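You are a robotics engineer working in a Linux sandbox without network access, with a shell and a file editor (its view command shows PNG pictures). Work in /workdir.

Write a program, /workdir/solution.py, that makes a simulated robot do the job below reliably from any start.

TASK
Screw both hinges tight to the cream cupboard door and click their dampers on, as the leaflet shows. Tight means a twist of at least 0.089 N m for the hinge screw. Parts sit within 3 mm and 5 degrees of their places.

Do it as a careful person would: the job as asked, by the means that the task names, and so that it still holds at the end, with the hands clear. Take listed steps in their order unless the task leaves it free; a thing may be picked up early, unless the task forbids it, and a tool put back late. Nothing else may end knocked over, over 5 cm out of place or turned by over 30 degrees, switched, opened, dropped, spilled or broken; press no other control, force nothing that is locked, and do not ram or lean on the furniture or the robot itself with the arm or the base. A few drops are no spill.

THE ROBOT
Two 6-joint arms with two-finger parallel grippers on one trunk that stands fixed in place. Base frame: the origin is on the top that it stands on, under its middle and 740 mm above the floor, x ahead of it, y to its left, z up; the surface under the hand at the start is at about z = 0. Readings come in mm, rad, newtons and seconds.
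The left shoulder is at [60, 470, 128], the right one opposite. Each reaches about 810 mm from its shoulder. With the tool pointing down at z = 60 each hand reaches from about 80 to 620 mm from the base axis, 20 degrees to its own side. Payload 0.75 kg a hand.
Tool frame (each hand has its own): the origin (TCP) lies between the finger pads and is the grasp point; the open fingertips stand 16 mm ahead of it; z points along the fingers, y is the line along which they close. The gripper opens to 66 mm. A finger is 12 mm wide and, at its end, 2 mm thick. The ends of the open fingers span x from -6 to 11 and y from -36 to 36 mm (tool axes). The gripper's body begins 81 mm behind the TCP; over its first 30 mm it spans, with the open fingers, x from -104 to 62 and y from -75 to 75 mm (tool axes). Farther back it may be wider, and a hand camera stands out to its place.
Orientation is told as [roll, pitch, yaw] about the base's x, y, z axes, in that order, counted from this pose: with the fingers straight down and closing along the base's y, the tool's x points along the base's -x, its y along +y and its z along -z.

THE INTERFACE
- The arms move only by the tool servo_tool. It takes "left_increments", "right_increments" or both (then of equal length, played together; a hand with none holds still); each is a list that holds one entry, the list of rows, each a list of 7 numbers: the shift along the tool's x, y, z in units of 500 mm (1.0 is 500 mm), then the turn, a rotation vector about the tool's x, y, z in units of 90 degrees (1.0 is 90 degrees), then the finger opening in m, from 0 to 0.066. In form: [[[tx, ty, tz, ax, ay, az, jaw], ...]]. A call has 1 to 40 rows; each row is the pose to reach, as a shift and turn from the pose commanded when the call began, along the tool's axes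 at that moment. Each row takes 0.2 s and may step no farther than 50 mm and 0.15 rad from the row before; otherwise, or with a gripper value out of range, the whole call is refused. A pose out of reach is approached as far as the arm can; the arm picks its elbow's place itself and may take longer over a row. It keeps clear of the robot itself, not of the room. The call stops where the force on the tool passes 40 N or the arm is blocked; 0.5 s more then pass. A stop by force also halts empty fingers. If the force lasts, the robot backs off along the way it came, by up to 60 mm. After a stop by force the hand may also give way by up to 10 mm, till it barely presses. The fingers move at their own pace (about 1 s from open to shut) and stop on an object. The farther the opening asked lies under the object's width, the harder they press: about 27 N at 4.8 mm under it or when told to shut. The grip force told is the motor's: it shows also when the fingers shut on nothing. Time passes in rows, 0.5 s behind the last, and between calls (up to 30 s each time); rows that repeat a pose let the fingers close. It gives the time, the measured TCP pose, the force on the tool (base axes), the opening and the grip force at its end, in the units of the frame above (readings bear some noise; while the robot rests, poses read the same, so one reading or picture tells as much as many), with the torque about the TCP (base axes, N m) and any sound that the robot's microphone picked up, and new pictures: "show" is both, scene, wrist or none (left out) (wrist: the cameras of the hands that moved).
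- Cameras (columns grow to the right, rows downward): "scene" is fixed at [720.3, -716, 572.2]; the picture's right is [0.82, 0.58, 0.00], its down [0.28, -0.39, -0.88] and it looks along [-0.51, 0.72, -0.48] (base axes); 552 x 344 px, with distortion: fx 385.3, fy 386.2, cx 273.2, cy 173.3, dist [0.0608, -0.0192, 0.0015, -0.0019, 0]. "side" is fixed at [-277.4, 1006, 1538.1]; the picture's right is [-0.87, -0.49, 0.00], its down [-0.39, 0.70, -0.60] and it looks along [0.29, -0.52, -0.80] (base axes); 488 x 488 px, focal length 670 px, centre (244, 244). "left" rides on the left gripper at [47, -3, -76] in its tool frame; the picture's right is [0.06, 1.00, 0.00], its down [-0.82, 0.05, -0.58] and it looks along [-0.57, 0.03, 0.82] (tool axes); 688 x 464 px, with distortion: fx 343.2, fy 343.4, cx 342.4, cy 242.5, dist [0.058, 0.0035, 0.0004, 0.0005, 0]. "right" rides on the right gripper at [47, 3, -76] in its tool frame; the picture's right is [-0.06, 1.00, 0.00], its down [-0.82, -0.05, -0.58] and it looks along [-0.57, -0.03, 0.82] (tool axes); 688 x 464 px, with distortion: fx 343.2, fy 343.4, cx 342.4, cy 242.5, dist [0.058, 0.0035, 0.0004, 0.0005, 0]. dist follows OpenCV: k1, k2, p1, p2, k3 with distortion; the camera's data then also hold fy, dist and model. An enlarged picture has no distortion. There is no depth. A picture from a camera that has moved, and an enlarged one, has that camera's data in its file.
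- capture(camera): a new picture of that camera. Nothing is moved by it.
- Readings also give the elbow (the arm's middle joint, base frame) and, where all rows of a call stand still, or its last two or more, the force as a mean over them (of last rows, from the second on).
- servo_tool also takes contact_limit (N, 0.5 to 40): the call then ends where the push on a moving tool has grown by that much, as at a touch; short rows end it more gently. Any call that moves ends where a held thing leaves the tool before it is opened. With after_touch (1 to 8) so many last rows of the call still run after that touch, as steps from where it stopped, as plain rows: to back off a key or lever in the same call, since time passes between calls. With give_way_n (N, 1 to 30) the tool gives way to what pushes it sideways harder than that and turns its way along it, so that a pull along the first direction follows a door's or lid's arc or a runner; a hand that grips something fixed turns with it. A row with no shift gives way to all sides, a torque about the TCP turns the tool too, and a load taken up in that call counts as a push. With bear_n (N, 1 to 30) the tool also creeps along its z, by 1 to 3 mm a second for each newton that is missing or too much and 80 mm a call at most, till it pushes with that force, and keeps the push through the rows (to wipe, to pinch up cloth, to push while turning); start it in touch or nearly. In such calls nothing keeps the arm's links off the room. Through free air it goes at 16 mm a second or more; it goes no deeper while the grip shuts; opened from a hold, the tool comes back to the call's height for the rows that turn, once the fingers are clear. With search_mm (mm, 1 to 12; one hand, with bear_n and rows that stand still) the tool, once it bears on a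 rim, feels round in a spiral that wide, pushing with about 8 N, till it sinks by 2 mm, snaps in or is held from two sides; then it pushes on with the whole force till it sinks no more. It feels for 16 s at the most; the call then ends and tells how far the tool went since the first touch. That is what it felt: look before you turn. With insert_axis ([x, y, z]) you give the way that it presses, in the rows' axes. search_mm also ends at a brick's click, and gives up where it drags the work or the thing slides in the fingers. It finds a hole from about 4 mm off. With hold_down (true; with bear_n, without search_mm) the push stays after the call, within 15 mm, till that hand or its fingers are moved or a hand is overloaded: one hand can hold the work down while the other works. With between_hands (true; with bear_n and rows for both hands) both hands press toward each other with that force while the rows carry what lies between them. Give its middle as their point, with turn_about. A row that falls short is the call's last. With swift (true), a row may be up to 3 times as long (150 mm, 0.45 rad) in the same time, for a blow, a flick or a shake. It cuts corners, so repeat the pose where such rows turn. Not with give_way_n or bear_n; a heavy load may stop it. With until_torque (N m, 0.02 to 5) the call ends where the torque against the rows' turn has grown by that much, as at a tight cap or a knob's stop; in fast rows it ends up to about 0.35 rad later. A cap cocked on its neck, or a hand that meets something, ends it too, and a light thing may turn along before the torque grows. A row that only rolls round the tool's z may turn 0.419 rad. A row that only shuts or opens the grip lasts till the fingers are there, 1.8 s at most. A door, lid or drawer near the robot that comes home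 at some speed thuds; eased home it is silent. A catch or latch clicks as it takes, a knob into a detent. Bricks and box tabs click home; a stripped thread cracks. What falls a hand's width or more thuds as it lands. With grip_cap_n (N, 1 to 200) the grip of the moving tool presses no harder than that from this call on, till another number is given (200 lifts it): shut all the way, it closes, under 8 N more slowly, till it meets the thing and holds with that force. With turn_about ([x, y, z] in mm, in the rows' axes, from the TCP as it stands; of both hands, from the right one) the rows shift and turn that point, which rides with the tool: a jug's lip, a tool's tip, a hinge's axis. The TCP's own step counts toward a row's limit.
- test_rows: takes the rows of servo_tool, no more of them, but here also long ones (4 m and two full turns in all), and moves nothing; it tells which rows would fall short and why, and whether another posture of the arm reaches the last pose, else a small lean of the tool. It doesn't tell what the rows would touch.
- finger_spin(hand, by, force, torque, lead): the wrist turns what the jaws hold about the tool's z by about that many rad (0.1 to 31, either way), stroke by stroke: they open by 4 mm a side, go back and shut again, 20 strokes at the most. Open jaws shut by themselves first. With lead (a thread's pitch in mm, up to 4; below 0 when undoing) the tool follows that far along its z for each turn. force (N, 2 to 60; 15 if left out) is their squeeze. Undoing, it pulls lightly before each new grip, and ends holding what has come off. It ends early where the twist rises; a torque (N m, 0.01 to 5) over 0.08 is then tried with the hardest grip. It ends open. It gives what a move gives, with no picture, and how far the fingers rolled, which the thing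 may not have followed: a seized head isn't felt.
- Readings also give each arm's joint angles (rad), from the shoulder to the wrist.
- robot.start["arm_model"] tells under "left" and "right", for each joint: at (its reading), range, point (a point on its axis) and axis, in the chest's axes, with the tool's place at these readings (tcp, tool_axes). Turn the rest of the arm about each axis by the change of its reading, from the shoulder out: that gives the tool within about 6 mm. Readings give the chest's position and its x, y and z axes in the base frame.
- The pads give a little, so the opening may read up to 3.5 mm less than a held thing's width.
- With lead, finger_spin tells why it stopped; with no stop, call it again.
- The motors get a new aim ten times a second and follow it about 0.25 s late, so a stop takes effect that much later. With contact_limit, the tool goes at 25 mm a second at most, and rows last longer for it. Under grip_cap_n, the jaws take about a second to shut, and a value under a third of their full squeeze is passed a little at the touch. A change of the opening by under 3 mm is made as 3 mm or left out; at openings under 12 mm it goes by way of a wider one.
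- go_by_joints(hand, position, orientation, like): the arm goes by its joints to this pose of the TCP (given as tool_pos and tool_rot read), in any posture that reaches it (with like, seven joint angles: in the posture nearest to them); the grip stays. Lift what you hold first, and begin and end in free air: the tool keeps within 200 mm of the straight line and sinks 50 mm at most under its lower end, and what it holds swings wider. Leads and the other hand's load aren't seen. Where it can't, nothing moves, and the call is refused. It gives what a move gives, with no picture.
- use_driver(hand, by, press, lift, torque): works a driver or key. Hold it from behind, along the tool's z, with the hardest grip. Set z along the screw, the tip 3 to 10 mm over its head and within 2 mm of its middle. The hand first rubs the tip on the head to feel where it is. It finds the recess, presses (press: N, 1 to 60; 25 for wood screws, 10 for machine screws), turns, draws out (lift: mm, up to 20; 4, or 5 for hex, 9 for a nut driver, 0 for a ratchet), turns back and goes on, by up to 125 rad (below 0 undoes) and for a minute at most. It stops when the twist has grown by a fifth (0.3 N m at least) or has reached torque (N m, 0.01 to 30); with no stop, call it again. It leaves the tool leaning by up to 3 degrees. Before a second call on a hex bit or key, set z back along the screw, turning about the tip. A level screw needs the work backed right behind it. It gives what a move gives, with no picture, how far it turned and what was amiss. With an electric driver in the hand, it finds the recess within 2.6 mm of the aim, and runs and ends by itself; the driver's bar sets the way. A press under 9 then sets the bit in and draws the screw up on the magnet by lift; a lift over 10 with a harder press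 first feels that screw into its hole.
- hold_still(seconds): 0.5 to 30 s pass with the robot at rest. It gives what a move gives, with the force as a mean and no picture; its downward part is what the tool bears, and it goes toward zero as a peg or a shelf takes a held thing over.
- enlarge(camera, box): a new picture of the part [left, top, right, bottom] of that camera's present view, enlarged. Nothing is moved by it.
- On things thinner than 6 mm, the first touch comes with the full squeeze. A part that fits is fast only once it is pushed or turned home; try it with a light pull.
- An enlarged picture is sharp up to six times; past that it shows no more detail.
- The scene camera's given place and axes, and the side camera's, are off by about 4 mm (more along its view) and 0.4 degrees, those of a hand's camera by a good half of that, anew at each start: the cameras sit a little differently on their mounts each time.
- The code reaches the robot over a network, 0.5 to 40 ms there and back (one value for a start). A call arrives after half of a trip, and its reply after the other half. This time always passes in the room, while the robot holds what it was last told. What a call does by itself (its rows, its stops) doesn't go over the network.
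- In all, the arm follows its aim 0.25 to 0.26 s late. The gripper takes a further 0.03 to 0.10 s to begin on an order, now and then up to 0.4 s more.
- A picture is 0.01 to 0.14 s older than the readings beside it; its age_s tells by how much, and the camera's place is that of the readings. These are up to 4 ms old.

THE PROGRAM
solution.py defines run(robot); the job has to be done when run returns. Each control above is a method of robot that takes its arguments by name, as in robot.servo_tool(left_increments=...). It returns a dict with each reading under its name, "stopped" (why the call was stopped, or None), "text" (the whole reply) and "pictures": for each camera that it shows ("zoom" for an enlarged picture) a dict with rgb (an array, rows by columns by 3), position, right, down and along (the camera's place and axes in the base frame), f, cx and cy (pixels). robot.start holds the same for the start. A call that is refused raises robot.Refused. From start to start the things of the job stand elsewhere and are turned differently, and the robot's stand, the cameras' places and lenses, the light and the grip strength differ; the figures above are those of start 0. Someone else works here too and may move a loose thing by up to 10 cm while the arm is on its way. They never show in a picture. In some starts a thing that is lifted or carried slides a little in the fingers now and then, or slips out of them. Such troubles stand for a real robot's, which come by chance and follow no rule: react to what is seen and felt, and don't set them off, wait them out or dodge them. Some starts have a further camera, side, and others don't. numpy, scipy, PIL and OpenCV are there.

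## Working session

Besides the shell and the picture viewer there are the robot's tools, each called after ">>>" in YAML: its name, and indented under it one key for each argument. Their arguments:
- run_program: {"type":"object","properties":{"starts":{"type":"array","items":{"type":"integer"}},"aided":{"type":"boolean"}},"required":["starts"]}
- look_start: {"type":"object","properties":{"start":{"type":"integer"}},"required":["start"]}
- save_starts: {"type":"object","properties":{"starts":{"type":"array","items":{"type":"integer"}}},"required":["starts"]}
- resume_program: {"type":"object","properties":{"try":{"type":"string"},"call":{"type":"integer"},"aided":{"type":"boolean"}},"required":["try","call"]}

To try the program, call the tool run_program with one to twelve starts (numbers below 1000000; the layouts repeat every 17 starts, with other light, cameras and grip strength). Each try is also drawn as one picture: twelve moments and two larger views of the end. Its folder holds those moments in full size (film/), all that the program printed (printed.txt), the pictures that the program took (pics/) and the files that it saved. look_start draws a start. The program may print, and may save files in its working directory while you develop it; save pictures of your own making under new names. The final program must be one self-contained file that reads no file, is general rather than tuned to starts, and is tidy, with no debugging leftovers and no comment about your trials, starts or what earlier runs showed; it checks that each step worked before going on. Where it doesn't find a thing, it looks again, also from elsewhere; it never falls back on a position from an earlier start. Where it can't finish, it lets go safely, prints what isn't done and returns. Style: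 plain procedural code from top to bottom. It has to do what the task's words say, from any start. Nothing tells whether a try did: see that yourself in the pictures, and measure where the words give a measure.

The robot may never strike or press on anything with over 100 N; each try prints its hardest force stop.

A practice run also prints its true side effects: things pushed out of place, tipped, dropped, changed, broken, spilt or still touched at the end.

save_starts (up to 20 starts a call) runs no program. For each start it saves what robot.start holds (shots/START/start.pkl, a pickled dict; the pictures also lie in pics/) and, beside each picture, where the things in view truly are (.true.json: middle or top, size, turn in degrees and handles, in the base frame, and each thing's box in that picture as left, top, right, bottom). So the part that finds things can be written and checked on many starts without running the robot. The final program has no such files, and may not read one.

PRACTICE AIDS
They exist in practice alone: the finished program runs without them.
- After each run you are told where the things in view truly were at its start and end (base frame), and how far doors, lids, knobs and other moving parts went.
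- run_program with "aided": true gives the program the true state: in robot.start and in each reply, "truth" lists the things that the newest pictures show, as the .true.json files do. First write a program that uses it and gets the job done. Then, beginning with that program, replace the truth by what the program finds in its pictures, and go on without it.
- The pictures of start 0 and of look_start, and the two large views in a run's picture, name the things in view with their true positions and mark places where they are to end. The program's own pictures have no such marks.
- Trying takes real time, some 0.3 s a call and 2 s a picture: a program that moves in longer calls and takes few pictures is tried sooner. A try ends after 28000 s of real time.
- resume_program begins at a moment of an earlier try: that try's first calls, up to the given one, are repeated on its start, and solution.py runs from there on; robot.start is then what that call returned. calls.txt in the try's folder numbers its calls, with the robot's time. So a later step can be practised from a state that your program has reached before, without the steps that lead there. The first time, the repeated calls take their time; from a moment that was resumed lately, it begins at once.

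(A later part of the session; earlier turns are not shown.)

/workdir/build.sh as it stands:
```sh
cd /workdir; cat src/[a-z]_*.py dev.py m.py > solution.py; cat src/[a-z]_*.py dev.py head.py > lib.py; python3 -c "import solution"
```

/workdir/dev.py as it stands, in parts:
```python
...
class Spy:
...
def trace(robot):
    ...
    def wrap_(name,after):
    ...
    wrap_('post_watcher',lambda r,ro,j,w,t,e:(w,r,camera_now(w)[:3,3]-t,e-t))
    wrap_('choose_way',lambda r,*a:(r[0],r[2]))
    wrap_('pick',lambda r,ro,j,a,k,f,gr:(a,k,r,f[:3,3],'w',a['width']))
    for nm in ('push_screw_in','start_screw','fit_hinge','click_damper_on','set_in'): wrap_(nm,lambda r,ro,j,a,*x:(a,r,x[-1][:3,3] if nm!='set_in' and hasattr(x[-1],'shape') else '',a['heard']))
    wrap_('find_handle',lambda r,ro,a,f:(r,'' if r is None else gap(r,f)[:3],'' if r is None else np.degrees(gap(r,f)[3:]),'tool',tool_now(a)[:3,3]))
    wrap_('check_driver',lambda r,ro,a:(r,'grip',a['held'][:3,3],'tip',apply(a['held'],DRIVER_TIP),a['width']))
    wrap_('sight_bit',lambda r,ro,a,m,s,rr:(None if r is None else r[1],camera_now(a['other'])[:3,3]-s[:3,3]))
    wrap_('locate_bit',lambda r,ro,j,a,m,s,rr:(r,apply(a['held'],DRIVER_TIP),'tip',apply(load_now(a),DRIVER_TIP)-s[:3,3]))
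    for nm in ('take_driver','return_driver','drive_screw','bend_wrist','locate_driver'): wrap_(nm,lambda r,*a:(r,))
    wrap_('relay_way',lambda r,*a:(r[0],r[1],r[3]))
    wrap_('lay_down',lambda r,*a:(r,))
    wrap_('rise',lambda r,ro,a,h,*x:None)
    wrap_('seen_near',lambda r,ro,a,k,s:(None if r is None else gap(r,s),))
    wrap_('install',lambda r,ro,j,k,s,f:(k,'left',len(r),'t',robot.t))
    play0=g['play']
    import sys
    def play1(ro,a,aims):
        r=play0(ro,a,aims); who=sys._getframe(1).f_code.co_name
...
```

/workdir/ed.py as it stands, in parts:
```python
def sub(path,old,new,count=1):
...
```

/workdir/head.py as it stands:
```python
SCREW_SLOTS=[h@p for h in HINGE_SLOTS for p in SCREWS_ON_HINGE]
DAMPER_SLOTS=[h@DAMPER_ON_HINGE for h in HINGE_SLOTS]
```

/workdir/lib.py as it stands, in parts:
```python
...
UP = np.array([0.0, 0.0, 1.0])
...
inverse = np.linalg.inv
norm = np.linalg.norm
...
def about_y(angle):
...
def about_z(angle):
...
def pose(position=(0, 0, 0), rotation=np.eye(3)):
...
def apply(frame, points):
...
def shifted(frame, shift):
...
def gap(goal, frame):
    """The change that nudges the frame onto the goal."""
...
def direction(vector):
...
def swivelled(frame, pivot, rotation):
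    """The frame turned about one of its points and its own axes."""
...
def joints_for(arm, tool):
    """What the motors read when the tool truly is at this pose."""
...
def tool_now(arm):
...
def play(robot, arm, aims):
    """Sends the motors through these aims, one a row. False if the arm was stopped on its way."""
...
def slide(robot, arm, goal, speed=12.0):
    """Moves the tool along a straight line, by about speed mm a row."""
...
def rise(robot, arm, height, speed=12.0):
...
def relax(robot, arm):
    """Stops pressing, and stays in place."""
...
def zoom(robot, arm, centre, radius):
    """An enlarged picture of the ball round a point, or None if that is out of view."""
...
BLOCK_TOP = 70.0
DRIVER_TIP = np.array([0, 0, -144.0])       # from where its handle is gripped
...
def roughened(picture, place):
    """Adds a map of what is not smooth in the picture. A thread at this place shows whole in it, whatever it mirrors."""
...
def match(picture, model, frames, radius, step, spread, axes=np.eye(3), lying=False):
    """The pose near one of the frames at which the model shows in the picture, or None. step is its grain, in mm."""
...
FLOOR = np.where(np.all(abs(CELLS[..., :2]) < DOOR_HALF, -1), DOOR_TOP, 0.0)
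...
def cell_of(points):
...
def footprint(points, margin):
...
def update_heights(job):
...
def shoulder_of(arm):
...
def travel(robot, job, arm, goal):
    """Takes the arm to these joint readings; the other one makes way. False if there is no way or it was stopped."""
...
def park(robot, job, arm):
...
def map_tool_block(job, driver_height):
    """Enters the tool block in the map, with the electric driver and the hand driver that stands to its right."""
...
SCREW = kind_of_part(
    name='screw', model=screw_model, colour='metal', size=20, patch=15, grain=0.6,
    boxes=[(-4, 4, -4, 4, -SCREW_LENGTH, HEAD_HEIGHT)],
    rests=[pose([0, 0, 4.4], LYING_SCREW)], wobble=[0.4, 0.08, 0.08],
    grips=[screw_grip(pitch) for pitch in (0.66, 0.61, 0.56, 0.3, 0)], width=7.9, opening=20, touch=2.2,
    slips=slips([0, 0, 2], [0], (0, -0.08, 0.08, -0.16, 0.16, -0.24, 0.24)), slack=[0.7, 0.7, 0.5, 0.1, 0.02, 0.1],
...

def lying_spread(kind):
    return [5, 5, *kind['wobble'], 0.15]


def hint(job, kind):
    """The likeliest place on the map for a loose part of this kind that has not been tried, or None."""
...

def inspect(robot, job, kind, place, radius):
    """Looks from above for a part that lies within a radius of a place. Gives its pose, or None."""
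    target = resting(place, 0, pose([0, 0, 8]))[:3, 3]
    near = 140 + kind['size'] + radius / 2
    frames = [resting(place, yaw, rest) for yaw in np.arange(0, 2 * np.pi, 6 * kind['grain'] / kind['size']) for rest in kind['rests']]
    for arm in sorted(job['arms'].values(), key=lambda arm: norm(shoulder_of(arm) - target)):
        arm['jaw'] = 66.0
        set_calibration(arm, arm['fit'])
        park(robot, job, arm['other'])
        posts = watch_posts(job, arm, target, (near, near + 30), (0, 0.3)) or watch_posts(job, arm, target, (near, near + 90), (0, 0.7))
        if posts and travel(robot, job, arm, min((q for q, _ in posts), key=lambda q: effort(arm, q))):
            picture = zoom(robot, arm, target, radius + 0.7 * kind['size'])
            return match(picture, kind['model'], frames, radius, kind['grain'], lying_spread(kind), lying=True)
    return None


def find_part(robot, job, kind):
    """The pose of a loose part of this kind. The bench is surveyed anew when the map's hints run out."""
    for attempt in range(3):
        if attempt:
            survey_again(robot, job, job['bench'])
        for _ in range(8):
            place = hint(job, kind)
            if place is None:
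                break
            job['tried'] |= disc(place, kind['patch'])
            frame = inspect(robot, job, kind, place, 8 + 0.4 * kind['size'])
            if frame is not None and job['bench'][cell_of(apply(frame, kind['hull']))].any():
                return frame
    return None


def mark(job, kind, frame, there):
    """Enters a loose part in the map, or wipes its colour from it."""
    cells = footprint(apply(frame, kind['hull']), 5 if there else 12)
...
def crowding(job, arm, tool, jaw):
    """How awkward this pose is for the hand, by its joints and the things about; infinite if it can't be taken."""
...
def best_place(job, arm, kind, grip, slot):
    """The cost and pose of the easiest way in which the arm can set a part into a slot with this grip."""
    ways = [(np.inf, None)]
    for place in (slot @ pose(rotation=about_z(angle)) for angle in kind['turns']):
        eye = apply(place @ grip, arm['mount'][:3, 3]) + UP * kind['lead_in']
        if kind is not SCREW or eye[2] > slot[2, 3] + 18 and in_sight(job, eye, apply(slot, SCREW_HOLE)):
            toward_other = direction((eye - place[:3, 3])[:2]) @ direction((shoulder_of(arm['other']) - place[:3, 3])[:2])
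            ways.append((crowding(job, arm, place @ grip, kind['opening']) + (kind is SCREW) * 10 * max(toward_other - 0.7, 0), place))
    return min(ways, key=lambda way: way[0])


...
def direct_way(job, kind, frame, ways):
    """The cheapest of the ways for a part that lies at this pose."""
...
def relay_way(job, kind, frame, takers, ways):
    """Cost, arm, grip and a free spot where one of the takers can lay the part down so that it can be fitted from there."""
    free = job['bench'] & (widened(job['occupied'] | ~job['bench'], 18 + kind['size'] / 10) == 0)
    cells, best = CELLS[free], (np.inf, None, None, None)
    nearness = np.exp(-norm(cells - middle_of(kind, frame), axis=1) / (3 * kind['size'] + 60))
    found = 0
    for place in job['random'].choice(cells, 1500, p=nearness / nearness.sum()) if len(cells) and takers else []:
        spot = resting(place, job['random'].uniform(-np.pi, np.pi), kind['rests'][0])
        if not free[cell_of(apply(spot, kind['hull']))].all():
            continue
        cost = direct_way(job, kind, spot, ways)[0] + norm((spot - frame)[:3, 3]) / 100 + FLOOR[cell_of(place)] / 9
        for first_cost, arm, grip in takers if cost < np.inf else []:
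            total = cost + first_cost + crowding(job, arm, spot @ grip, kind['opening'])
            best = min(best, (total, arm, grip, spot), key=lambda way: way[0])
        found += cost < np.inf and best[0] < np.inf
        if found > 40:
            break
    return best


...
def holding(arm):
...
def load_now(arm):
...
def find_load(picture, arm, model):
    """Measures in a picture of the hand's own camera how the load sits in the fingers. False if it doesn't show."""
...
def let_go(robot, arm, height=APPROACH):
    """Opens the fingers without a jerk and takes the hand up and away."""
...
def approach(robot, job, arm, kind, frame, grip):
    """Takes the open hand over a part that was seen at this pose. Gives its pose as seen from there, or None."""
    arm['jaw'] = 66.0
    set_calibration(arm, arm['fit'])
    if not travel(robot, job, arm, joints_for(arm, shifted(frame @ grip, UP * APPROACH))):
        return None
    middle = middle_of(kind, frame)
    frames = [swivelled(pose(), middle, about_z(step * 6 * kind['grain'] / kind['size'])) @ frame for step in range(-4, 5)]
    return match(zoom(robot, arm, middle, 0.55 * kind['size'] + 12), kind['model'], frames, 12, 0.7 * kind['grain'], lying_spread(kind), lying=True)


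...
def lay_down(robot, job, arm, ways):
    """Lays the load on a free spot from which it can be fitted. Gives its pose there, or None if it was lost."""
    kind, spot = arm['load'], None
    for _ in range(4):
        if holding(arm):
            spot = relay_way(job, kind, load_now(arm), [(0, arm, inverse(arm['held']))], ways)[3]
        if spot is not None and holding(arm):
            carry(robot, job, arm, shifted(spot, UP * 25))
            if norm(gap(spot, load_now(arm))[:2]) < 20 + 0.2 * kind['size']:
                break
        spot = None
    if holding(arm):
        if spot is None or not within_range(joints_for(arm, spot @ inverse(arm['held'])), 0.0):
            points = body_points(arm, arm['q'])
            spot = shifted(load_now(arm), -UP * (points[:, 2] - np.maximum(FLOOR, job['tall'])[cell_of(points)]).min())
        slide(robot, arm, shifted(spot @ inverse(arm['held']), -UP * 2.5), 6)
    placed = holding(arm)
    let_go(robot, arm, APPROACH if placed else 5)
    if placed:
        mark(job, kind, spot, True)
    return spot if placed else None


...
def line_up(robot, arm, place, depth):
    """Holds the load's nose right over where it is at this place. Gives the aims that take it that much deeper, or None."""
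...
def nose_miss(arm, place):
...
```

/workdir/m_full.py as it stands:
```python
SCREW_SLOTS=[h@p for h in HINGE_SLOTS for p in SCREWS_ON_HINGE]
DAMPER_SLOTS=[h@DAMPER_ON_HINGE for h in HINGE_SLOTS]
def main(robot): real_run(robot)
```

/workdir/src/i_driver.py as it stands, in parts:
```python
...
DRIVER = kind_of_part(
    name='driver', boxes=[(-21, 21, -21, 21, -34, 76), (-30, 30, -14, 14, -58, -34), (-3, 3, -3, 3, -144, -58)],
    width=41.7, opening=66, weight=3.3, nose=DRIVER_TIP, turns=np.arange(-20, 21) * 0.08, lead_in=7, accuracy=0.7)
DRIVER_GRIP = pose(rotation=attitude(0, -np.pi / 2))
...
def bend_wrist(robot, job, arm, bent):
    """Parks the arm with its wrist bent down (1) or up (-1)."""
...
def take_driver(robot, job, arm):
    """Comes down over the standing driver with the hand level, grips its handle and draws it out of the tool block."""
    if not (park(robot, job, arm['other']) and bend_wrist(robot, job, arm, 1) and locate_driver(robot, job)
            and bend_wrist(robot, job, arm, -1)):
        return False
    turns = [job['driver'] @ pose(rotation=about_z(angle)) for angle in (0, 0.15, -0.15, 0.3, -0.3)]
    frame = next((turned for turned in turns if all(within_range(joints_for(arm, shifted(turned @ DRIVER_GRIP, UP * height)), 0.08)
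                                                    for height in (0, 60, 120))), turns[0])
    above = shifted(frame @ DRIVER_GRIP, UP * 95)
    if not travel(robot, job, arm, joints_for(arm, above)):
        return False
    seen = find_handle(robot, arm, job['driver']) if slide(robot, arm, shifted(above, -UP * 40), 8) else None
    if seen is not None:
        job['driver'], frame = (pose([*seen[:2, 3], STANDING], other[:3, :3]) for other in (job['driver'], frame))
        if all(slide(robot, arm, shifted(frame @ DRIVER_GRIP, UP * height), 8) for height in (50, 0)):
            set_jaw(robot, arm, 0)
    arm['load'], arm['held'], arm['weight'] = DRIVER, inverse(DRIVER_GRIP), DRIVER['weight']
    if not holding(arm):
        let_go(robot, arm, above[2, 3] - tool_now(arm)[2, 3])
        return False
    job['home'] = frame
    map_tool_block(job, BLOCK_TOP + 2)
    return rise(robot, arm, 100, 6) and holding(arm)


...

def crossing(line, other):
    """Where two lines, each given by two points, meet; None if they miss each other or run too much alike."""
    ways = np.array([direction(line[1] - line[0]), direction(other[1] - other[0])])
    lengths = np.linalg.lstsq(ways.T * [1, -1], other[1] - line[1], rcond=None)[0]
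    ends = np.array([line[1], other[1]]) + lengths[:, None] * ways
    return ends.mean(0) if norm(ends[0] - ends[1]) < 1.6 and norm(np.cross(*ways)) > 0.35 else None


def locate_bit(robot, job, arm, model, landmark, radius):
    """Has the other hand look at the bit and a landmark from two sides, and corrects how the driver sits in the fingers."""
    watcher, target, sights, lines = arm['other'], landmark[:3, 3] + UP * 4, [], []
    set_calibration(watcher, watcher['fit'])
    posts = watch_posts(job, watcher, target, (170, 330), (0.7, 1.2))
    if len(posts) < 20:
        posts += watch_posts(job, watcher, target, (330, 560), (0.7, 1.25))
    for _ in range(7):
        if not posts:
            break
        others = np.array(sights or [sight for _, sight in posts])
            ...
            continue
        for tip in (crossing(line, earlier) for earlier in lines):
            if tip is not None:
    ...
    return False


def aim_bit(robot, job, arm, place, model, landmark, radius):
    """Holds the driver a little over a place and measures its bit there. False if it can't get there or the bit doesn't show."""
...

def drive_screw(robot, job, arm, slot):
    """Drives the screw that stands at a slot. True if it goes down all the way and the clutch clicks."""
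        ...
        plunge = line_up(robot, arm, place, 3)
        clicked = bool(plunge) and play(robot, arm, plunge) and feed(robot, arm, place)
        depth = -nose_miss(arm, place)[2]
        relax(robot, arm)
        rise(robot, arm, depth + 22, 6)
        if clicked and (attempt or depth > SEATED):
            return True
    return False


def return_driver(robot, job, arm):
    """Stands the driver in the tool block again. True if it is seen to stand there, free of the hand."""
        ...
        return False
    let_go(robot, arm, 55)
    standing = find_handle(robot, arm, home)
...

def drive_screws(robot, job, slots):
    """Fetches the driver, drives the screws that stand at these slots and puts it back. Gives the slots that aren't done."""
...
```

>>> resume_program:
  try: "050_start8"
  call: 471
  aided: true

```text
start 8: the program ran to its end; ended at 1052 s after 9 calls; force stops 0; side effects: hinge tools power is still touched; picture: runs/054_start8/film.png
truly, at the start (base frame, mm): cup hinge middle [270.0, 455.0, 11.0], turned -154.0 degrees; cup hinge middle [183.0, 222.0, 11.0], turned -106.0 degrees; hinge damper middle [410.0, 414.0, 9.0], turned 142.0 degrees; hinge screw middle [132.0, -141.0, 3.0], turned -162.0 degrees; hinge damper middle [200.0, 60.0, 9.0], turned -13.0 degrees; hinge screw middle [139.0, -82.0, 3.0], turned 175.0 degrees; electric cross screwdriver middle [470.0, -308.0, 159.0], turned -125.0 degrees; way bar (green end pushed in: it drives in; red: o middle [466.0, -306.0, 108.0], slid to 5.0 (shut -5.0, open 5.0); cupboard door middle [430.0, -20.0, 9.0], turned -90.0 degrees; cross screwdriver middle [423.0, -378.0, 101.0], turned -125.0 degrees; electric cross screwdriver shaft middle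 [470.0, -309.0, 55.0], turned to 0.0 degrees (shut 0.0, open 360.0); tool block middle [446.0, -344.0, 35.0], turned -125.0 degrees; leaflet middle [694.0, -41.0, 133.0], turned -90.0 degrees
truly, at the end (base frame, mm): cup hinge middle [294.0, -120.0, 22.0], turned -90.0 degrees; cup hinge middle [294.0, 80.0, 22.0], turned -90.0 degrees; hinge damper middle [410.0, 414.0, 9.0], turned 142.0 degrees; hinge screw middle [335.0, -96.0, 14.0], turned -115.0 degrees; hinge screw middle [335.0, -144.0, 14.0], turned -108.0 degrees; hinge damper middle [200.0, 60.0, 9.0], turned -13.0 degrees; hinge screw middle [335.0, 56.0, 25.0], turned -106.0 degrees; hinge screw middle [336.0, 104.0, 14.0], turned -130.0 degrees; electric cross screwdriver middle [336.0, 102.0, 199.0], turned -19.0 degrees; way bar (green end pushed in: it drives in; red: o middle [334.0, 98.0, 148.0], slid to 5.0 (shut -5.0, open 5.0); electric cross screwdriver shaft middle [336.0, 103.0, 95.0], turned to -7042.4 degrees (shut 0.0, open 360.0); cupboard door middle [430.0, -20.0, 9.0], turned -90.0 degrees; leaflet middle [694.0, -41.0, 133.0], turned -90.0 degrees
truly, parts that move: way bar (green end pushed in: it drives in; red: o slides from -5 (shut) to 5 (open) mm: 5 at the start, 5 to 5 on the way, 5 at the end; electric cross screwdriver shaft turns from 0 (shut) to 360 (open) degrees: 0 at the start, -7042.4 to 0 on the way, -7042.4 at the end
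start [0. 0. 0.] F [0.1, -0.4, -4.8] M [0.05, -0.14, 0.08] [('shaft', None, -7042.4, [336.0, 104.0, 21.0], None), (' door', 0, None, None, [0.0, 18.0])]
turned [-0.11 -0.18  0.14] F [-2.7, -2.3, -3.3] M [-0.1, 0.0, -0.12] [('shaft', None, -7042.4, [336.0, 104.0, 21.0], None), (' door', 0, None, None, [0.0, 18.0])]
8 [0.01 0.12 6.74] F [0.5, 2.4, -10.7] M [0.2, -0.09, -0.01] [('shaft', None, -7042.4, [336.0, 104.0, 28.0], None), (' door', 0, None, None, [0.0, 18.0])]
12 [-0.24 -0.15 13.77] F [-0.4, 0.7, -10.9] M [0.16, -0.06, -0.02] [('shaft', None, -7042.4, [336.0, 104.0, 35.0], None), (' door', 0, None, None, [0.0, 18.0])]
15 [-0.47 -0.59 24.7 ] F [-1.0, 1.2, -10.9] M [0.19, -0.12, 0.01] [('shaft', None, -7042.4, [335.0, 104.0, 46.0], None), (' door', 0, None, None, [0.0, 18.0])]
```

```bash
cd /workdir; cat ed.py; cp -r src src_old5; cat > t.py <<'E'
from ed import *
sub(I,'''def crossing(line, other):
    """Where two lines, each given by two points, meet; None if they miss each other or run too much alike."""''','''def crossing(line, other, least_angle):
    """Where two lines, each given by two points, meet; None if they miss each other or run too much alike."""''')
sub(I,"norm(np.cross(*ways)) > 0.35 else None","norm(np.cross(*ways)) > least_angle else None")
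sub(I,'''    for _ in range(7):
        if not posts:''','''    for least_angle in np.linspace(0.62, 0.35, 7):
        if not posts:''')
sub(I,"crossing(line, earlier) for","crossing(line, earlier, least_angle) for")
sub(I,'''def drive_screw(robot''','''def draw_out(robot, arm, place):
    """Turns the driver back a little, as the twist that is left jams its bit, and lifts it off the screw."""
    for _ in range(3):
        relax(robot, arm)
        slide(robot, arm, swivelled(load_now(arm), DRIVER_TIP, about_z(0.05)) @ inverse(arm['held']))
        height = nose_miss(arm, place)[2]
        rise(robot, arm, 12, 4)
        if nose_miss(arm, place)[2] > height + 6:
            break
    rise(robot, arm, 22 - nose_miss(arm, place)[2], 6)


def drive_screw(robot''')
sub(I,'''        relax(robot, arm)
        rise(robot, arm, depth + 22, 6)
''','''        draw_out(robot, arm, place)
''')
sub(I,'''    job['home'] = frame
    map_tool_block(job, BLOCK_TOP + 2)
    return rise(robot, arm, 100, 6) and holding(arm)
''','''    job['home'] = frame
    map_tool_block(job, BLOCK_TOP + 2)
    return True
''')
sub(I,'''    if not holding(arm):
        let_go(robot, arm, above''','''    if not (holding(arm) and rise(robot, arm, 100, 6) and holding(arm)):
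        let_go(robot, arm, above''')
s=open(I).read(); a=s.index("    park(robot, job, arm['other'])\n    aim_bit(robot, job, arm, over"); b=s.index("    let_go(robot, arm, 55)")
s=s[:a]+'''    for _ in range(8):
        plunge = park(robot, job, arm['other']) and aim_bit(robot, job, arm, over, block_hole_model, hole, 8) and line_up(robot, arm, over, 8)
        if not plunge:
            continue
        if play(robot, arm, plunge) and nose_miss(arm, over)[2] < -4:
            slide(robot, arm, shifted(home, -UP * 2) @ inverse(arm['held']), 4)
            if nose_miss(arm, over)[2] < -45:
                break
        relax(robot, arm)
        rise(robot, arm, 20 - nose_miss(arm, over)[2], 5)
    else:
        return False
'''+s[b:]
s=s[:s.index("def drive_screws(")]+'''def put_aside(robot, job, arm):
    """Lays the driver on a free spot of the bench."""
    grip = inverse(arm['held'])
    if holding(arm) and bend_wrist(robot, job, arm, 1):
        spot = relay_way(job, DRIVER, load_now(arm), [(0, arm, grip)], None)[3]
        if spot is None or not travel(robot, job, arm, joints_for(arm, shifted(spot, UP * 25) @ grip)):
            return
        slide(robot, arm, shifted(spot, -UP * 3) @ grip, 6)
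        job['tall'] = np.maximum(job['tall'], 60 * footprint(apply(spot, DRIVER['hull']), 6))
        update_heights(job)
    let_go(robot, arm)


def drive_screws(robot, job, slots):
    """Fetches the driver, drives the screws that stand at these slots and puts it back. Gives the slots that aren't done."""
    arm = job['arms']['right']
    if not any(take_driver(robot, job, arm) for _ in range(4)):
        return slots
    left = [slot for slot in slots if not drive_screw(robot, job, arm, slot)]
    if return_driver(robot, job, arm):
        job['home'] = None
    elif arm['load']:
        put_aside(robot, job, arm)
    return left
'''
open(I,'w').write(s)
sub(I,"    width=41.7, opening=66,","    size=220, rests=[pose([0, 0, 21], about_y(np.pi / 2))], width=41.7, opening=66,")
sub(H,"cost = direct_way(job, kind, spot, ways)[0] + norm((spot - frame)[:3, 3]) / 100 + FLOOR[cell_of(place)] / 9","cost = (direct_way(job, kind, spot, ways)[0] if ways is not None else 0) + norm((spot - frame)[:3, 3]) / 100 + FLOOR[cell_of(place)] / 4")
sub(H,'''            toward_other = direction((eye - place[:3, 3])[:2]) @ direction((shoulder_of(arm['other']) - place[:3, 3])[:2])
            ways.append((crowding(job, arm, place @ grip, kind['opening']) + (kind is SCREW) * 10 * max(toward_other - 0.7, 0), place))
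''','''            toward_other = direction((eye - place[:3, 3])[:2]) @ direction((shoulder_of(arm['other']) - place[:3, 3])[:2])
            unsure = 10 * max(toward_other - 0.7, 0) + 8 * max(0.9 - joints_for(arm, place @ grip)[4], 0) if kind is SCREW else 0
            ways.append((crowding(job, arm, place @ grip, kind['opening']) + unsure, place))
''')
sub(H,'''            play(robot, arm, plunge)
            if holding(arm) and find_load(zoom(robot, arm, place[:3, 3], 15), arm, started_model):
                miss = gap(load_now(arm), place)
                if miss[2] < 1.4 and norm(miss[:2]) < 2:
                    return True
''','''            play(robot, arm, plunge[:-1])
            if holding(arm) and find_load(zoom(robot, arm, place[:3, 3], 15), arm, started_model):
                miss = gap(load_now(arm), place)
                if miss[2] < 1.5 and norm(miss[:2]) < 2:
                    return play(robot, arm, plunge[-1:])
''')
sub(G,'''def inspect(robot''','''def find_lying(picture, kind, frames, radius, step):
    """The pose of a part that lies near one of the frames, or None. On the door a screw may show by its thread alone."""
    frame = match(picture, kind['model'], frames, radius, step, [5, 5, *kind['wobble'], 0.15], lying=True)
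    if frame is None and kind is SCREW and picture and 'rough' not in picture and FLOOR[cell_of(frames[0][:3, 3])]:
        return find_lying(roughened(picture, frames[0][:3, 3]), kind, frames, radius, step)
    return frame


def inspect(robot''')
sub(G,'''def lying_spread(kind):
    return [5, 5, *kind['wobble'], 0.15]


''','')
sub(G,'''            picture = zoom(robot, arm, target, radius + 0.7 * kind['size'])
            return match(picture, kind['model'], frames, radius, kind['grain'], lying_spread(kind), lying=True)
''','''            return find_lying(zoom(robot, arm, target, radius + 0.7 * kind['size']), kind, frames, radius, kind['grain'])
''')
sub(H,"    return match(zoom(robot, arm, middle, 0.55 * kind['size'] + 12), kind['model'], frames, 12, 0.7 * kind['grain'], lying_spread(kind), lying=True)","    return find_lying(zoom(robot, arm, middle, 0.55 * kind['size'] + 12), kind, frames, 12, 0.7 * kind['grain'])")
E
python3 t.py; cp m_full.py m.py; sh build.sh; grep -n "def take_driver" -A24 src/i_driver.py | tail -9
```

```text
def sub(path,old,new,count=1):
    s=open(path).read(); assert old in s,(path,old); open(path,'w').write(s.replace(old,new) if count==0 else s.replace(old,new,count))
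def between(path,a,b,new):
    s=open(path).read(); i=s.index(a); j=s.index(b,i) if b else len(s); open(path,'w').write(s[:i]+new+s[j:])
A,B,C,D,R,F,G,H,I,Z=['src/%s.py'%n for n in 'a_geometry b_motion c_door d_parts e_room f_survey g_find h_handle i_driver z_run'.split()]
37-    arm['load'], arm['held'], arm['weight'] = DRIVER, inverse(DRIVER_GRIP), DRIVER['weight']
38-    if not (holding(arm) and rise(robot, arm, 100, 6) and holding(arm)):
39-        let_go(robot, arm, above[2, 3] - tool_now(arm)[2, 3])
40-        return False
41-    job['home'] = frame
42-    map_tool_block(job, BLOCK_TOP + 2)
43-    return True
44-
45-
```

```bash
cd /workdir; cat > t.py <<'E'
from ed import *
sub(I,'''    if not (holding(arm) and rise(robot, arm, 100, 6) and holding(arm)):
        let_go(robot, arm, above[2, 3] - tool_now(arm)[2, 3])
        return False
    job['home'] = frame
''','''    if holding(arm):
        job['home'] = frame
        rise(robot, arm, 100, 6)
    if not holding(arm):
        let_go(robot, arm, above[2, 3] - tool_now(arm)[2, 3])
        return False
''')
sub('dev.py',"for nm in ('take_driver',","for nm in ('put_aside','screw_is_in','take_driver',")
sub('dev.py',"    wrap_('relay_way'","    wrap_('draw_out',lambda r,ro,a,p:(nose_miss(a,p),a['reply']['right_ft_force']))\n    wrap_('relay_way'")
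E
python3 t.py; sh build.sh
```

```text
(no output)
```

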